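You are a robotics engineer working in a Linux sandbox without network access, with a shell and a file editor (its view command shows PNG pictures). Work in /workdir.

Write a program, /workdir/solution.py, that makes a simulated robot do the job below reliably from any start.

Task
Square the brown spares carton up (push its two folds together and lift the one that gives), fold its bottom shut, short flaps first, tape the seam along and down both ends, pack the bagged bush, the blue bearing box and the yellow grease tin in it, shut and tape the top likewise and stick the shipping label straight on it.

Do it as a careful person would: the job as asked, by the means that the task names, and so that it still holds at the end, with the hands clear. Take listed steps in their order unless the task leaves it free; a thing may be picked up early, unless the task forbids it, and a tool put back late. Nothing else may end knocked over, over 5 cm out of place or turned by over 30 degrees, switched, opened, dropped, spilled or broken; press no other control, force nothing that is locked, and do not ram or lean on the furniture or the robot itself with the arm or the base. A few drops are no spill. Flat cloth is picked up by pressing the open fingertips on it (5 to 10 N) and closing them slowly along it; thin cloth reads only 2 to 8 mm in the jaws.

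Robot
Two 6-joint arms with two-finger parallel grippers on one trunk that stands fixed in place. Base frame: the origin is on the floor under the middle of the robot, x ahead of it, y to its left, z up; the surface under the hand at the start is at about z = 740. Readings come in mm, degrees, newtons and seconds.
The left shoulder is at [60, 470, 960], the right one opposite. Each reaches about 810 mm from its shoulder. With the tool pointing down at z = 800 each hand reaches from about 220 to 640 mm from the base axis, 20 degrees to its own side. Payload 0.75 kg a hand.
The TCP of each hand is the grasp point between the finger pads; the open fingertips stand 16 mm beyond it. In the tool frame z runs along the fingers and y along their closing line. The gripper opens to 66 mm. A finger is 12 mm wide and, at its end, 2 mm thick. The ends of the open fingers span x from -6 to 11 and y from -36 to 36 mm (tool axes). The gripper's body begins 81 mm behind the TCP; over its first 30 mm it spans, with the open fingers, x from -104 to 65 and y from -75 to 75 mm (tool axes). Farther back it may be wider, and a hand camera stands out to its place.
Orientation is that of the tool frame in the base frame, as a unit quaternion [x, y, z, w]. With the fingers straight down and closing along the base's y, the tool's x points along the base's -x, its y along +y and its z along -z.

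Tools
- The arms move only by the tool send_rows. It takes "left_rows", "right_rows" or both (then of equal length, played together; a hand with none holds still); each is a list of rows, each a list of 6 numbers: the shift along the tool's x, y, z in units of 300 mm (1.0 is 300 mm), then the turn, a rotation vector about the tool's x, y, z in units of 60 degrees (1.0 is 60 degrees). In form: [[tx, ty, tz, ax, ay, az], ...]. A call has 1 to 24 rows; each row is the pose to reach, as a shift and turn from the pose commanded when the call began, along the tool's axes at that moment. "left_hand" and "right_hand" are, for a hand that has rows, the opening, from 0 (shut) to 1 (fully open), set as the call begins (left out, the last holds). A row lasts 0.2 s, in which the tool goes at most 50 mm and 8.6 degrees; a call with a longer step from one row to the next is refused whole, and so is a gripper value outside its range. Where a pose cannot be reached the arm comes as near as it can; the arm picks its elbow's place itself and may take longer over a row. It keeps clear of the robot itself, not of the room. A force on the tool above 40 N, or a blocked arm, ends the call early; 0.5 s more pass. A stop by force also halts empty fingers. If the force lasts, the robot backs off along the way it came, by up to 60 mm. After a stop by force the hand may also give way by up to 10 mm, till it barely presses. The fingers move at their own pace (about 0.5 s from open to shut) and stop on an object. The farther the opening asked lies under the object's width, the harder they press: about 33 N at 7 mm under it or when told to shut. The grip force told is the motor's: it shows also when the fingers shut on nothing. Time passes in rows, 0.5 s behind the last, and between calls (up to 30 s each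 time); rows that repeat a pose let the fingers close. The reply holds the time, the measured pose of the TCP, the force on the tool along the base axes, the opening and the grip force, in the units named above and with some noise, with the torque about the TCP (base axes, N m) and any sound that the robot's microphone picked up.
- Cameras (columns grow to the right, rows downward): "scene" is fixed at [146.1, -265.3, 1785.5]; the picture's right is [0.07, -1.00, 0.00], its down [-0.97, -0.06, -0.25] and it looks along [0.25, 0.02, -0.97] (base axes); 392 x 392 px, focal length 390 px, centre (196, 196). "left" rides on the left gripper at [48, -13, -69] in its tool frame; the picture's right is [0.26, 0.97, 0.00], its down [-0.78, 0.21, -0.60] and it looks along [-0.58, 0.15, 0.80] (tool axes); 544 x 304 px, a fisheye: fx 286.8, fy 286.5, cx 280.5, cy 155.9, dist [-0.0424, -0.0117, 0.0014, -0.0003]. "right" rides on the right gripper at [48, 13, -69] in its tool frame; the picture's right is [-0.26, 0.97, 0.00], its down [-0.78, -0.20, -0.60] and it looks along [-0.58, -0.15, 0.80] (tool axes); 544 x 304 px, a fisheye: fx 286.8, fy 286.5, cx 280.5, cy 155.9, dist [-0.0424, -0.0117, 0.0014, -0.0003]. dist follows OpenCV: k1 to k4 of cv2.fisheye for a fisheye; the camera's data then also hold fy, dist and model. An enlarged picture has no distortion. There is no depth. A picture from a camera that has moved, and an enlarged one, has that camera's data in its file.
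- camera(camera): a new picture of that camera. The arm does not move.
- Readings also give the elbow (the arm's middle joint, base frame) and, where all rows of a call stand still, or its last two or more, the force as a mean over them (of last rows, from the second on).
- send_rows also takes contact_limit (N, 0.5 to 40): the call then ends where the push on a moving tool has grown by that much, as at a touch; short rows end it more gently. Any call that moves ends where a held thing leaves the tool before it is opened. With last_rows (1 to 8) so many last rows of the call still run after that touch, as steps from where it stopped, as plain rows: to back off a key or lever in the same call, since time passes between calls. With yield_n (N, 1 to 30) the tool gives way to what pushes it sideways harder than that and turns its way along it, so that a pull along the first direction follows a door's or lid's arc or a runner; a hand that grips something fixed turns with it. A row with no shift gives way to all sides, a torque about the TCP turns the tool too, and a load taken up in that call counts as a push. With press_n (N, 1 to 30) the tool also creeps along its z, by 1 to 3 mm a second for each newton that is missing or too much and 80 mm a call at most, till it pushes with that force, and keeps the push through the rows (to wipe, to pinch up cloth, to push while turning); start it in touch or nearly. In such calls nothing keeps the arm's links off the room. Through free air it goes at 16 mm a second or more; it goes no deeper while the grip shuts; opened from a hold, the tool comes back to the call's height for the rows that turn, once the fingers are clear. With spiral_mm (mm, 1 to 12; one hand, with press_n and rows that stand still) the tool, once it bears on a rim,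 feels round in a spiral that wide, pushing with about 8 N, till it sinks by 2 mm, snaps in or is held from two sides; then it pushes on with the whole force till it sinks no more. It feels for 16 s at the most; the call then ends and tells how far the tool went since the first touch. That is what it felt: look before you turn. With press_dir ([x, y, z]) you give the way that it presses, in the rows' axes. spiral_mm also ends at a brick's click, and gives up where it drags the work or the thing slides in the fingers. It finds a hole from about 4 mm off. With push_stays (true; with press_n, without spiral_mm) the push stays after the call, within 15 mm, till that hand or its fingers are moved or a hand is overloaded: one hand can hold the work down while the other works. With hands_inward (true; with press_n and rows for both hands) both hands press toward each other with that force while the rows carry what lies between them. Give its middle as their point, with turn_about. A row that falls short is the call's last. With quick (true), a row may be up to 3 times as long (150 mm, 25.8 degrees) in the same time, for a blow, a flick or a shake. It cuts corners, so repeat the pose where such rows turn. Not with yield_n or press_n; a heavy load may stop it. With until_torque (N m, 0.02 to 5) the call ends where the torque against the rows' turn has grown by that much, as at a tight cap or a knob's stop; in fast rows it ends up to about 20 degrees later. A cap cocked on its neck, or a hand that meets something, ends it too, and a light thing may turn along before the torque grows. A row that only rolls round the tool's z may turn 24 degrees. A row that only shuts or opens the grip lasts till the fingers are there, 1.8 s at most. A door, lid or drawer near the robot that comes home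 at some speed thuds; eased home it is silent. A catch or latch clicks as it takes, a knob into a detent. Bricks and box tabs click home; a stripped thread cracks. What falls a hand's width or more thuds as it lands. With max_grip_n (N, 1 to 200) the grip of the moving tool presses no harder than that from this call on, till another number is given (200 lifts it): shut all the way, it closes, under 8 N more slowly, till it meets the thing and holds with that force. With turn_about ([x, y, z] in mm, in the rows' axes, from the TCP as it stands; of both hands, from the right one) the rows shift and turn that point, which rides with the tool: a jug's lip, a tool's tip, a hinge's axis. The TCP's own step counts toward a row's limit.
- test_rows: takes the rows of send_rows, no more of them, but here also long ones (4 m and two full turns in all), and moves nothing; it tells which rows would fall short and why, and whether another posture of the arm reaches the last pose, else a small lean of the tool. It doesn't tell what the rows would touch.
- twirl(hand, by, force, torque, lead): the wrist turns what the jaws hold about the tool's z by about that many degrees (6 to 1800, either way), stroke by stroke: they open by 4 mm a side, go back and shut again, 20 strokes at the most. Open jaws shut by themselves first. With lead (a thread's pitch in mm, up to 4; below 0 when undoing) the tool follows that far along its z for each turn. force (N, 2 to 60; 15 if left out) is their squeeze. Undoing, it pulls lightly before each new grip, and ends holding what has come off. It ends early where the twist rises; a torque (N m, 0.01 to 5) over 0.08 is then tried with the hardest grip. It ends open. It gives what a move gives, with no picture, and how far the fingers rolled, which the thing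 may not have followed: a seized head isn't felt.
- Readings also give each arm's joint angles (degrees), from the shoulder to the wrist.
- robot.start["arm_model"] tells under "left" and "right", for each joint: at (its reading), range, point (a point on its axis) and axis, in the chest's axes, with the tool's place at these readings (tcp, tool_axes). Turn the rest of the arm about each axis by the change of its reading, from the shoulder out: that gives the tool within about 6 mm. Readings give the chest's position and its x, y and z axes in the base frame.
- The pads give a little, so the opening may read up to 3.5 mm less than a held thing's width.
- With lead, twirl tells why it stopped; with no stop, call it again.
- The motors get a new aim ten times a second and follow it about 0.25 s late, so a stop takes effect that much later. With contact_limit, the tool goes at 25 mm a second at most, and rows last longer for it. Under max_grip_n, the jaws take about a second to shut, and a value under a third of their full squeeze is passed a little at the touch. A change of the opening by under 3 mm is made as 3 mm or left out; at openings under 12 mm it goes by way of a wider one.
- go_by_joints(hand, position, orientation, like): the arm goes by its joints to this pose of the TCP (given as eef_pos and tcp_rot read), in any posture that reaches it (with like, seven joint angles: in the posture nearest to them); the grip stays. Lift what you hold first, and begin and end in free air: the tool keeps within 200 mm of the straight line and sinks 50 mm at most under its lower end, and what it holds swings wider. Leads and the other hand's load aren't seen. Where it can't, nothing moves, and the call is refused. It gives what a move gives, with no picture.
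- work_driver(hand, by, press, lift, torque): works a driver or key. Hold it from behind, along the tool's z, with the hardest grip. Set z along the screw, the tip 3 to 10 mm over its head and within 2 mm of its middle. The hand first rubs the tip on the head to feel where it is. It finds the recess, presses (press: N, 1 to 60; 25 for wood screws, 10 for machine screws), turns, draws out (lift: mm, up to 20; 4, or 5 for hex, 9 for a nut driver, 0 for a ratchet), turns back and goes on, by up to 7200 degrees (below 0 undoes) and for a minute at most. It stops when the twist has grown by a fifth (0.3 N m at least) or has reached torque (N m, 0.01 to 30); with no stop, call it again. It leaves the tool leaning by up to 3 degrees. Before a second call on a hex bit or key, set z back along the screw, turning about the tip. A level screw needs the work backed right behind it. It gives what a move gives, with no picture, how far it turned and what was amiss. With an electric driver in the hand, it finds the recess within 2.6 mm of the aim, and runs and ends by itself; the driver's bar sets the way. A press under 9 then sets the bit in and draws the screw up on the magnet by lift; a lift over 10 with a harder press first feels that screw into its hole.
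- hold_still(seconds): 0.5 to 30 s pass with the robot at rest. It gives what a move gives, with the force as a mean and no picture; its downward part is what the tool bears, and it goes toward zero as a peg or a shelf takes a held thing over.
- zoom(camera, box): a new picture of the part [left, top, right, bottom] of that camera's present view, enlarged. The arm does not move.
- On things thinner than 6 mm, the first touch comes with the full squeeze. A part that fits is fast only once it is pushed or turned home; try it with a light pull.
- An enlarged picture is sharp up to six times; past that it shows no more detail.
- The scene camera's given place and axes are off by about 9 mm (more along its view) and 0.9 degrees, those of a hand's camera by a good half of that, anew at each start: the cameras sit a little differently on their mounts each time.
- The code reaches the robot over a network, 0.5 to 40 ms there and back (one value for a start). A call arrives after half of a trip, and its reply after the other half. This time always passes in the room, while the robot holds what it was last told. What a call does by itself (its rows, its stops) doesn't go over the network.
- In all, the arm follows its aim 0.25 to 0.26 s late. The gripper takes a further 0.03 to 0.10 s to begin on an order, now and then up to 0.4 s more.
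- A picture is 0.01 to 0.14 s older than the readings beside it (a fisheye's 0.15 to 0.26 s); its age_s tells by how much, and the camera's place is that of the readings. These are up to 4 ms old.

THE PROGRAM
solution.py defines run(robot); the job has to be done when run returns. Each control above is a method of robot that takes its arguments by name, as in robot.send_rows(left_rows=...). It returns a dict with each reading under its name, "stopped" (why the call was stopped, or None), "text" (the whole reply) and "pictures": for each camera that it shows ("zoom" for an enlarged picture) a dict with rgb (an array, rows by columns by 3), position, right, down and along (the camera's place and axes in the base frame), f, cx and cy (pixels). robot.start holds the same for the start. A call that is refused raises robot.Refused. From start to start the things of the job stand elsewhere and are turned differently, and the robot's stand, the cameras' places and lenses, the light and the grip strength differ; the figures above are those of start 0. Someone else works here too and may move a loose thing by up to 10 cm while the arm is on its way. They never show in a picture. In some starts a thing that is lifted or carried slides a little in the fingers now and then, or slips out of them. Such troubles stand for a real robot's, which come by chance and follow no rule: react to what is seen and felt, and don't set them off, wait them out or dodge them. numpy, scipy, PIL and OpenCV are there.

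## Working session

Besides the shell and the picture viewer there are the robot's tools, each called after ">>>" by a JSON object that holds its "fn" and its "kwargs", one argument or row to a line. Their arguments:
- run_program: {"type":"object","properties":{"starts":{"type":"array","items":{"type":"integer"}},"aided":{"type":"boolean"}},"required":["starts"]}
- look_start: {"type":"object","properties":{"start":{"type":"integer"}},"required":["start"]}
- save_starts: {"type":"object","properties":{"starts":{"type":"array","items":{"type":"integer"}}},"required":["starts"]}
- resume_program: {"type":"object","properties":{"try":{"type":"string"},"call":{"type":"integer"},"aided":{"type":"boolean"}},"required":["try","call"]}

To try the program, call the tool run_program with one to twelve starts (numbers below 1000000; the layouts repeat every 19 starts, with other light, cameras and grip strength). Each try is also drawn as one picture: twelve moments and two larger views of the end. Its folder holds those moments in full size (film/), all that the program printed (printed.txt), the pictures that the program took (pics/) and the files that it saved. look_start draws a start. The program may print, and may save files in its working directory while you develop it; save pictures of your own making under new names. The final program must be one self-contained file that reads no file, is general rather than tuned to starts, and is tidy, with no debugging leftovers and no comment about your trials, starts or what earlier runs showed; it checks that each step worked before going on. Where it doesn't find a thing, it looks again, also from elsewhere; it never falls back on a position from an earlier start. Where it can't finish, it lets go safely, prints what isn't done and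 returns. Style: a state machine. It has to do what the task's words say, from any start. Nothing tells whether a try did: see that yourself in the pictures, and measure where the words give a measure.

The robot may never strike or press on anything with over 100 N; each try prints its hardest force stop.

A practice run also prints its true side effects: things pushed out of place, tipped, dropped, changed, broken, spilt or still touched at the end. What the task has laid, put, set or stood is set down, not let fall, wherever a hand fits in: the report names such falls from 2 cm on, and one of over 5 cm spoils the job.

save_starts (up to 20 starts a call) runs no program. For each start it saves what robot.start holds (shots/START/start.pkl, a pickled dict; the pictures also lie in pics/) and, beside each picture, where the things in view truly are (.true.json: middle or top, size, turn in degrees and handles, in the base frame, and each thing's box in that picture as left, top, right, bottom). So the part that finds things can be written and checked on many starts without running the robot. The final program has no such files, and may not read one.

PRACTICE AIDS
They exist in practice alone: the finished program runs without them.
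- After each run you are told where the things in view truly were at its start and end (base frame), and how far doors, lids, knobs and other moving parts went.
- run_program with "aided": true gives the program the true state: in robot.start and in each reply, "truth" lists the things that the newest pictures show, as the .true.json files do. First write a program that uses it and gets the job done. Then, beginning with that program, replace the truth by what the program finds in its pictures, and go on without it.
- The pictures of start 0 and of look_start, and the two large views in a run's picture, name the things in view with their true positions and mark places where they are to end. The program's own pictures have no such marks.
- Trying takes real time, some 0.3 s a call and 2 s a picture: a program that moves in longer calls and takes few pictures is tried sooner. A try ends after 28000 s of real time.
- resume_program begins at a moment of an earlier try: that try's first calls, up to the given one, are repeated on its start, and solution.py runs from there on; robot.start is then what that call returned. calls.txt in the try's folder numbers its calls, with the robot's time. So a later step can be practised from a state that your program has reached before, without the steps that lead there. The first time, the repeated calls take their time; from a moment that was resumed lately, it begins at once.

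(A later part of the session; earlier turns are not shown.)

```bash
cd /workdir && wc -l dev/p*.py && cat dev/p9_job.py
```

```text
    94 dev/p1_geo.py
   269 dev/p2_arm.py
   214 dev/p3_see.py
   172 dev/p4_plan.py
   127 dev/p5_cal.py
   205 dev/p6_find.py
   468 dev/p7_act.py
   328 dev/p8_tool.py
   509 dev/p9_job.py
  2386 total


# ---------------------------------------------------------------- the job

LOOKOUTS = [V(x, y, TABLE) for x, y in ((350, 170), (380, -620), (520, 120), (330, -60), (500, -380), (300, -780), (300, 300))]
FROM_ABOVE = [V(0, 0, -1), V(0.4, 0, -1), V(0.3, 0.5, -1), V(0.3, -0.5, -1)]
STEPS = ['square the carton', 'shut and tape its bottom', *(f'pack the {name}' for name in ITEMS), 'shut and tape its top', 'stick the label on']
TRIES, VISITS = 4, 16  # the most troubles in a state, and the most times that it is entered


class Job:
    """The state machine: each state looks, acts, checks and returns the next state."""

    def __init__(self, robot):
        self.rig = Rig(robot)
        self.calibrated = False
        self.done, self.troubles, self.troubled = set(), Counter(), False
        self.table = self.label = self.gun = None
        self.leaflet, self.feeder, self.items = [], [], {}
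        self.place, self.angle, self.plan = None, FLAT, None  # the lying carton, and where it is to be squared
        self.stance, self.work = None, None  # the standing carton, and where it should stand
        self.top, self.folds = 2 * OPEN_END - FLAP + CARD, np.zeros(4)  # its upper end: height when shut, flaps' angles
        self.gun_home = None  # where the gun lay before it was first touched
        self.stroke = None  # while the gun is in the hand: where it was taken, its transit and its lean on the last wall
        self.held = None  # hand, name and way back of a thing to pack
        self.label_hold = None
        self.strips = 0

    # ------------------------------------------------------------ what stands where

    @property
    def upper_end(self):
        return 'bottom' if self.top > 150 else 'top'

    def blocks(self, *without):
        """The obstacles on the table besides the carton."""
        things = {name: [item_block(name, pose)] for name, pose in self.items.items()}
        things.update(leaflet=self.leaflet, feeder=self.feeder, gun=[] if self.gun is None else gun_blocks(self.gun))
        return [part for name, parts in things.items() if name not in without for part in parts]

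    def carton(self):
        if self.stance is not None:
            return [carton_block(self.stance, self.top + (FLAP if min(self.folds) < 80 else 0))]
        return [] if self.place is None else [tube_block(self.place, self.angle)]

    def park(self, hands=HANDS):
        for hand in hands:
            travel(self.rig, hand, parked(self.rig.arm[hand]), self.blocks() + self.carton())

    def views(self, near, size, hands):
        """Pictures of a place and then of the whole table, from ever more standpoints."""
        if near is not None:
            yield self.rig.look(near, size)
        yield self.rig.see('scene')
        for point in [near] * (near is not None) + LOOKOUTS:
            hand = min(hands, key=lambda hand: norm(point - SHOULDER[hand]))
            with suppress(Trouble):
                yield look_from(self.rig, hand, point, FROM_ABOVE, 380, self.blocks() + self.carton())

    def seek(self, what, find, near=None, size=400, hands=HANDS):
        """What find() makes out in the first picture that shows it."""
        for view in self.views(near, size, hands):
            found = find(view)
            if found is not None:
                return found
        raise Trouble(f'the {what} is not to be seen')

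    def locate_flat(self):
        self.park()
        self.place = self.seek('flat carton', flat_carton)
        self.place = self.seek('flat carton', flat_carton, lying(*self.place, FLAT)[:3, 3], 620)

    def locate_tube(self, angles):
        self.park()
        found = self.seek('carton', lambda view: find_tube(view, self.place, angles), lying(*self.place, 60)[:3, 3], 620)
        self.place, self.angle = found[:3], found[3]
        say('TUBE', found); tr(self.rig)  # DEV

    def locate_carton(self, hands=HANDS):
        self.park(hands)
        self.stance = self.seek('carton', lambda view: find_stance(view, self.stance, self.top, self.folds),
                                self.stance[:3, 3] + Z * self.top * 0.7, 520, hands)
        check_stance(self)  # DEV

    def locate_item(self, name):
        near = self.items[name][:3, 3] if name in self.items else None
        self.items[name] = self.seek(name, lambda view: find_item(view, name, self.table), near)
        check_item(self, name)  # DEV

    def locate_label(self):
        rough = self.seek('label', lambda view: find_label(view, level(500, 0, TABLE + FEEDER_HEIGHT), 600, 900))
        self.label = self.seek('label', lambda view: find_label(view, rough, 240, 240), rough[:3, 3], 260)
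        self.feeder = [block(self.label @ shift(26, 0, -FEEDER_HEIGHT / 2), 118, 120, FEEDER_HEIGHT), block(self.label, *LABEL, 4)]

    def locate_gun(self):
        """Find the gun, and look at it again from close above."""
        def find(view):
            return find_gun(view, self.table)

        if self.gun is None:
            self.gun = self.seek('tape gun', find, hands=['right'])
        found = find(look_from(self.rig, 'right', apply(self.gun, V(-30, -10, 0)), FROM_ABOVE, 330, self.blocks() + self.carton()))
        if found is None:
            self.gun = None
            raise Trouble('the tape gun is not where it was')
        self.gun = found
        check_gun(self)  # DEV

    def free_spots(self, name, sweep):
        """Places on the table for a thing that both hands reach, clear of the sweep and of all else; the best first."""
        blocks, spots = [TRUNK, *self.blocks(name), *self.carton()], []
        for spot in grid(level(380, 100), 320, 400, 16).reshape(-1, 3):
            room = min(gap(np.r_[spot + 20 * Z, 36][None], blocks), gap(sweep, [item_block(name, shift(*spot))]) - 10)
            if room > 15 and inside(self.table, spot) > 36 and norm(spot - self.items[name][:3, 3]) > 25:
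                spots.append((norm(spot[:2] - V(320, 40)) + 4 * max(0, 45 - room), *spot[:2]))
        return [level(x, y, TABLE, 15) for _, x, y in sorted(spots)]

    def plan_packing(self, name, source):
        stance = self.work if self.stance is None else self.stance
        berth = stance @ BERTHS[name]
        _, plan = plan_carry(self.rig.arm['right'], name, source, berth, self.blocks(name) + open_carton(stance, 2 * SHUT_END + FLAP - CARD))
        return plan and (berth, plan)

    def carry(self, hand, name, target, plan):
        """Take a thing from its place to the target, if a close look shows it where it is expected."""
        rig, source, ((pick, above), (put, over)) = self.rig, self.items[name], plan
        blocks = self.blocks() + self.carton()
        travel(rig, hand, above, blocks)
        rig.grip({hand: 66}, 2)
        if not in_carton(source):
            seen = find_item(rig.see(hand), name, self.table, source)
            expect(seen is not None, f'the {name} is not where it was')
            self.items[name] = seen = level(*seen[:2, 3], TABLE, heading(source) + (name == BOX) * wrap(heading(seen) - heading(source), 90))
            check_item(self, name)  # DEV
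            expect(norm(seen[:2, 3] - source[:2, 3]) < 25, f'the {name} has been moved')
            source = seen
        way = item_way(hand, name, source, pick, True)
        self.held = hand, name, way
        grasp_item(rig, hand, name, way)
        travel(rig, hand, over, self.blocks(name) + self.carton())
        release_item(rig, hand, name, item_way(hand, name, target, put, False))
        self.held, self.items[name] = None, target

    def set_aside(self, name, sweep):
        """Move a thing to a free spot; if there is one, to one from which the right hand can pack it."""
        source, spots = self.items[name], self.free_spots(name, sweep)
        for spot in itertools.chain((spot for spot in spots[:60:3] if self.plan_packing(name, spot)), spots[:90:9]):
            plans = {hand: plan_carry(self.rig.arm[hand], name, source, spot, self.blocks(name) + self.carton()) for hand in HANDS}
            hand = min(HANDS, key=lambda hand: plans[hand][0])
            if plans[hand][1]:
                say('ASIDE', name, hand, source[:2, 3], spot[:2, 3])  # DEV
                return self.carry(hand, name, spot, plans[hand][1])
        raise Trouble(f'the {name} cannot be moved')

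    def plan_taping(self, gun, stance, spare=6):
        return plan_gun(self.rig.arm['right'], gun, stance, self.top, self.blocks('gun', *ITEMS), spare)

    def move_gun(self, goal):
        say('NUDGE', self.gun[:2, 3], round(heading(self.gun)), '->', goal[:2, 3], round(heading(goal)))  # DEV
        self.gun_home = self.gun if self.gun_home is None else self.gun_home
        shift_gun(self.rig, self.gun, goal, self.blocks('gun') + self.carton())
        self.gun = goal

    def lay_gun_back(self):
        rig, (place, way, _) = self.rig, self.stroke
        nearest = int(np.argmin([norm(local(rig.aim('right'), T)) for T in way]))
        rig.move({'right': way[nearest::-1]}, step=25, swing=5.5, push={'right': gun_push(place, GRIP)})
        release_gun(rig, place)
        self.gun, self.stroke = place, None

    def set_gun_handy(self, stance, sweep):
        places = handy_gun_places(self.gun, self.table, self.blocks('gun') + self.carton(), sweep)
        goal = next((T for T in places[:6] if self.plan_taping(T, stance)), None)
        expect(goal is not None, 'there is no way to lead the tape gun over the carton')
        self.move_gun(goal)

    # ------------------------------------------------------------ states: getting ready

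    def survey(self):
        self.park()
        views = [self.rig.see(camera) for camera in ('scene', *HANDS)]
        self.table = find_table(views)
        self.locate_label()
        self.leaflet = leaflet_blocks(find_leaflet(views[0], self.label))
        self.locate_flat()
        if not self.calibrated:
            return self.calibrate
        self.gun = find_gun(views[2], self.table)
        self.locate_gun()
        for name in ITEMS:
            self.locate_item(name)
        return self.make_room

    def calibrate(self):
        calibrate(self.rig, self.place, self.blocks())
        self.calibrated = True
        return self.survey

    def make_room(self):
        """Move the gun, the things to pack and the flat carton until there is room to open the carton."""
        self.locate_flat()
        self.work = plan_stance(self.rig, self.table, self.blocks(*ITEMS))
        loose = [(50, gun_blocks(self.gun))] + [(12, [item_block(*item)]) for item in self.items.items()]
        goal, _ = self.plan = plan_squaring(self.rig, self.place, self.table, self.blocks('gun', *ITEMS), loose)
        sweep = np.vstack([squaring_sweep(*self.plan), drag_sweep(self.place, goal), work_room(self.work)])
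        if gap(squaring_sweep(*self.plan), gun_blocks(self.gun)) < ELBOW_ROOM or not self.plan_taping(self.gun, self.work):
            self.locate_gun()
            self.set_gun_handy(self.work, sweep)
            return self.make_room
        for name, pose in self.items.items():
            if gap(sweep, [item_block(name, pose)]) < ELBOW_ROOM:
                self.locate_item(name)
                self.set_aside(name, sweep)
                return self.make_room
        if np.array_equal(goal, self.place):
            return self.square
        before, goal = self.place, drag_flat(self.rig, self.place, goal, self.blocks())
        self.locate_flat()
        expect(norm(self.place - goal) < max(norm(before - goal) - 2, 8), 'the flat carton does not follow the hand')
        return self.make_room

    # ------------------------------------------------------------ states: the carton

    def square(self):
        if self.angle == FLAT and self.troubles['square'] == 0:
            slide = self.plan[1]
        else:
            self.locate_tube((FLAT, 45, 85))
            if self.angle < 15:
                self.angle = FLAT
            slide = next((s for s in (0, 45, 90, 135) if gap(squaring_sweep(self.place, s), self.blocks()) > 6), 0)
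        if self.angle < 72:
            self.place, self.angle = square_carton(self.rig, self.place, self.angle, slide, self.blocks()), 85
            self.locate_tube((85, 50))
        expect(72 < self.angle < 108, 'the carton springs back from square')
        self.done.add('square the carton')
        return self.stand_up

    def stand_up(self):
        """Stand the carton on its top flaps."""
        if self.troubles['stand_up']:
            self.locate_tube((85,))
        middle = lying(*self.place, self.angle)[:3, 3]
        turn_carton(self.rig, level(*middle[:2], TABLE, self.place[2]), self.work, *STANDING_UP, self.blocks())
        self.stance = self.work
        return self.fold_shorts

    def fold_shorts(self):
        if self.astray():
            return self.fold_shorts
        fold_short_flaps(self.rig, self.stance, self.top, self.blocks())
        self.folds = V(42, 0, 42, 0)
        return self.crease_shorts

    def crease_shorts(self):
        for flap, side in ((0, 1), (2, -1)):
            if self.folds[flap] < 90:
                if self.astray():
                    return self.crease_shorts
                crease_short_flap(self.rig, self.stance, self.top, side, self.blocks())
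                self.folds[flap] = 95
        return self.ready_gun

    def astray(self, strict=False):
        """Look at the carton, and set it back on its place if it has wandered; tells whether it had. After a trouble, less will do."""
        self.locate_carton()
        off, (far, askew), self.troubled = local(self.work, self.stance), (12, 4) if strict or self.troubled else (45, 15), False
        if norm(off[:2]) < far and abs(off[5] - 2) < askew:
            return False
        below, above = OPEN_END if self.upper_end == 'bottom' else SHUT_END, OPEN_END if min(self.folds) < 80 else SHUT_END
        say('ASTRAY', off)  # DEV
        turn_carton(self.rig, self.stance, self.work, (BACK, below, above), 0, (0, 20), self.blocks())
        self.stance = self.work
        return True

    def ready_gun(self):
        """Before the left hand is tied up, see that carton and gun lie so that the right hand can tape."""
        if self.astray():
            return self.ready_gun
        self.locate_gun()
        if self.plan_taping(self.gun, self.stance):
            return self.fold_longs
        if not self.astray(strict=True):
            self.set_gun_handy(self.stance, work_room(self.stance))
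        return self.ready_gun

    def fold_longs(self):
        self.locate_carton()
        fold_long_flaps(self.rig, self.stance, self.top, self.blocks())
        self.folds[:] = 90
        return self.take_gun

    # ------------------------------------------------------------ states: the tape

    def take_gun(self):
        """The left hand holds the flaps down meanwhile."""
        rig = self.rig
        self.locate_carton(['right'])
        expect(abs(local(self.stance, rig.pose('left'))[0]) < 24, 'the left hand does not hold both flaps')
        self.locate_gun()
        plan = self.plan_taping(self.gun, self.stance, 0)
        expect(plan, 'the tape gun does not lie handy')
        lean, via, above = plan
        travel(rig, 'right', above, self.blocks() + self.carton())
        self.gun_home = self.gun if self.gun_home is None else self.gun_home
        way = gun_transit(self.gun, stroke_way(self.stance, self.top, lean)[0], *via)
        grasp_gun(rig, self.gun)
        self.stroke, self.gun = (self.gun, way, lean), None
        rig.move({'right': way}, step=25, swing=5.5, push={'right': gun_push(way[-1] @ inv(GRIP), GRIP)})
        return self.tape

    def tape(self):
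        """See how the gun sits in the jaws; tape if it sits well, else take it anew."""
        rig = self.rig
        rig.stay(['right'], 1)
        expect(rig.width('right') > 10, 'the tape gun has slipped out of the jaws')
        seen = gun_in_hand(rig.see('right'), rig.pose('right'), GRIP)
        if seen is not None: say('   gun in hand: roller', apply(GRIP @ inv(seen), ROLLER) - ROLLER, local(GRIP, seen)); inhand(rig, seen)  # DEV
        if seen is None or norm(local(GRIP, seen)[:3]) > 12 or not HANDLE[0] < rig.width('right') < HANDLE[1]:
            print('tape: the tape gun has slid in the jaws')
            say('SLID')  # DEV
            self.lay_gun_back()
            return self.take_gun
        Stroke(rig, self.stance, self.top, seen).run(self.stroke[2])
        after = gun_in_hand(rig.see('right'), rig.pose('right'), seen); say('   gun after', after is not None and local(seen, after))  # DEV
        return self.return_gun

    def return_gun(self):
        self.lay_gun_back()
        self.let_go('left')
        return self.check_tape

    def restore_gun(self):
        """See that the gun lies where it lay at first."""
        self.locate_gun()
        off = local(self.gun_home, self.gun)
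        if norm(off[:2]) < 25 and abs(off[5]) < 12:
            return self.take_label
        self.move_gun(self.gun_home)
        return self.restore_gun

    def check_tape(self):
        self.locate_carton()
        view = self.rig.look(self.stance[:3, 3] + Z * self.top, 330)
        keep(view, 'seam%d' % self.rig.robot.n)  # DEV
        shares = [taped(view, self.stance @ shift(z=self.top) @ turn(z=90), 2 * END - 12)]
        for hand, side in SIDE.items():
            wall = self.stance @ facing((0, side * END, self.top - 25), side * Y, X)
            directions = [self.stance[:3, :3] @ V(x, -side, -0.7) for x in (0, 0.35, -0.35, 0.7)]
            view = look_from(self.rig, hand, wall[:3, 3], directions, 230, self.blocks() + self.carton())
            keep(view, 'wall%d' % self.rig.robot.n)  # DEV
            shares.append(taped(view, wall, 40))
        say('TAPE', V(*shares) * 100)  # DEV
        self.strips += 1
        if shares[0] < 0.5:
            print('check_tape: the seam is not taped')
            return self.ready_gun if self.strips < 3 else None
        self.done.add(f'shut and tape its {self.upper_end}')
        self.strips = 0
        return self.turn_over if self.upper_end == 'bottom' else self.restore_gun

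    def turn_over(self):
        if self.astray():
            return self.turn_over
        turn_carton(self.rig, self.stance, self.work, *TURNING_OVER, self.blocks())
        self.stance, self.top, self.folds = self.work, 2 * SHUT_END, np.zeros(4)
        return self.pack

    # ------------------------------------------------------------ states: the contents

    def pack(self):
        """Pack the next thing, or first bring it within the right hand's reach."""
        left = [name for name in ITEMS if f'pack the {name}' not in self.done]
        if not left:
            return self.fold_shorts
        if self.astray():
            return self.pack
        name = left[0]
        self.locate_item(name)
        plan = self.plan_packing(name, self.items[name])
        if not plan:
            self.set_aside(name, work_room(self.stance))
            return self.pack
        self.carry('right', name, *plan)
        self.park(); pic(self.rig, 'packed%d' % self.rig.robot.n, plan[0][:3, 3], 300); check_item(self, name)  # DEV
        self.done.add(f'pack the {name}')
        return self.pack

    # ------------------------------------------------------------ states: the label

    def label_spot(self, across):
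        return self.stance @ shift(across, 0, self.top) @ turn(z=-90)

    def take_label(self):
        rig, arm = self.rig, self.rig.arm['left']
        if self.astray():
            return self.take_label
        self.locate_label()
        blocks = self.blocks('feeder') + self.carton()

        def make(flip, aside, pitch, across):
            return peeling_way(self.label, flip, aside, pitch) + laying_way(self.label_spot(across), flip, aside)[:2]

        options = itertools.product((1, -1), (0, -12, -24, -36), (25, 37, 49), (42, -42))
        (flip, aside, pitch, across), q = choose(arm, make, options, blocks, 28, lambda flip, aside, pitch, across: pitch - 25 - 2 * aside)
        way, self.label_hold = make(flip, aside, pitch, across), (flip, aside, across)
        travel(rig, 'left', q, blocks + self.feeder)
        rig.move({'left': way[1]}, step=20, grip={'left': 28})
        rig.settle(['left'])
        rig.move({'left': way[2]}, step=8)
        rig.grip({'left': 0}, 5)
        rig.move({'left': way[3]}, step=6)
        rig.move({'left': way[4]}, step=10)
        rig.move({'left': way[5:7]}, step=25)
        return self.stick_label

    def stick_label(self):
        rig, (*hold, across) = self.rig, self.label_hold
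        spot = self.label_spot(across)
        rig.settle(['left'])
        pic(rig, 'label', spot[:3, 3] + 80 * Z, 300); keep(rig.see('left'), 'label_l'); check_label(self, spot)  # DEV
        way = laying_way(spot, *hold)

        def make(*dabbing):
            return [dab_at(spot, x, z, *dabbing) for x, z in ((130, 90), (40, 30), (40, 0), (-50, 0))]

        dabbing, q = choose(rig.arm['right'], make, itertools.product((15, 30), (1, -1)), self.blocks(), 50)
        travel(rig, 'right', q, self.blocks() + self.carton())
        rig.grip({'right': 50}, 2)
        rig.move({'left': way[1:4]}, step=7)
        for x in (40, 15):
            dab(rig, spot, x, *dabbing)
        rig.move({'left': way[4]}, step=2, grip={'left': 14})
        rig.move({'left': way[5]}, step=5)
        rig.move({'left': way[6]}, step=20)
        self.label_hold = None
        for x in (-8, -30, -50):
            dab(rig, spot, x, *dabbing)
        rig.move({'right': shift(z=20) @ rig.aim('right')}, step=8, push={'right': NO_PUSH})
        withdraw(rig, 'right')
        return self.check_label

    def check_label(self):
        self.locate_carton()
        lid = self.stance @ shift(z=self.top)
        label = self.seek('label', lambda view: find_label(view, lid @ turn(z=90), 280, 210), lid[:3, 3], 330)
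        off = local(lid, label)
        say('LABEL', off); pic(self.rig, 'end', lid[:3, 3], 330); check_label(self, lid)  # DEV
        expect(abs(wrap(off[5], 90)) < 6, 'the label is askew')
        self.park()
        self.done.add('stick the label on')
        return None

    # ------------------------------------------------------------ troubles

    def let_go(self, hand):
        """Take a hand off whatever it presses or holds."""
        rig, arm = self.rig, self.rig.arm[hand]
        if arm.push.any():
            with suppress(Trouble):
                rig.move({hand: shift(z=-20 * np.sign(arm.push[2])) @ arm.aim}, step=10, push={hand: NO_PUSH})
        if rig.reading[hand + '_grasp_force'] > 5:
            with suppress(Trouble):
                rig.grip({hand: rig.width(hand) + 12})
        arm.load = NO_LOAD
        if arm.pose[2, 3] < TABLE + 300:
            withdraw(rig, hand)

    def put_down(self):
        """Lay what a hand still carries back where it was taken."""
        rig = self.rig
        if self.stroke and rig.width('right') > 10:
            rig.move({'right': shift(z=40) @ rig.aim('right')}, step=15, push={'right': gun_push(rig.aim('right') @ inv(GRIP), GRIP)})
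            self.lay_gun_back()
        if self.held and rig.width(self.held[0]) > 25 and len(rig.arm[self.held[0]].load):
            hand, name, way = self.held
            withdraw(rig, hand, 100)
            travel(rig, hand, choose(rig.arm[hand], lambda: way, [()], [])[1], self.blocks(name) + self.carton())
            release_item(rig, hand, name, way)

    def recover(self, state, trouble):
        """Let go safely after a trouble; returns the state to go on from, or None."""
        print(f'{state.__name__}: {trouble}')
        self.troubles[state.__name__] += 1
        self.troubled = True
        with suppress(Trouble):
            self.put_down()
        self.stroke = self.held = None
        for hand in HANDS[::-1]:
            self.let_go(hand)
            with suppress(Trouble):
                self.park([hand])
        if self.troubles[state.__name__] >= TRIES:
            return self.take_label if state == self.restore_gun else None
        return {self.fold_longs: self.ready_gun, self.take_gun: self.ready_gun, self.tape: self.check_tape,
                self.return_gun: self.check_tape, self.stick_label: self.check_label}.get(state, state)


def run(robot):
    job = Job(robot)
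    state, visits = job.survey, Counter()
    while state and visits[state] < VISITS:
        visits[state] += 1
        try:
            state = state()
        except Trouble as trouble:
            state = job.recover(state, trouble)
    left = [step for step in STEPS if step not in job.done]
    print('Not done: ' + '; '.join(left) if left else 'Done.')
```

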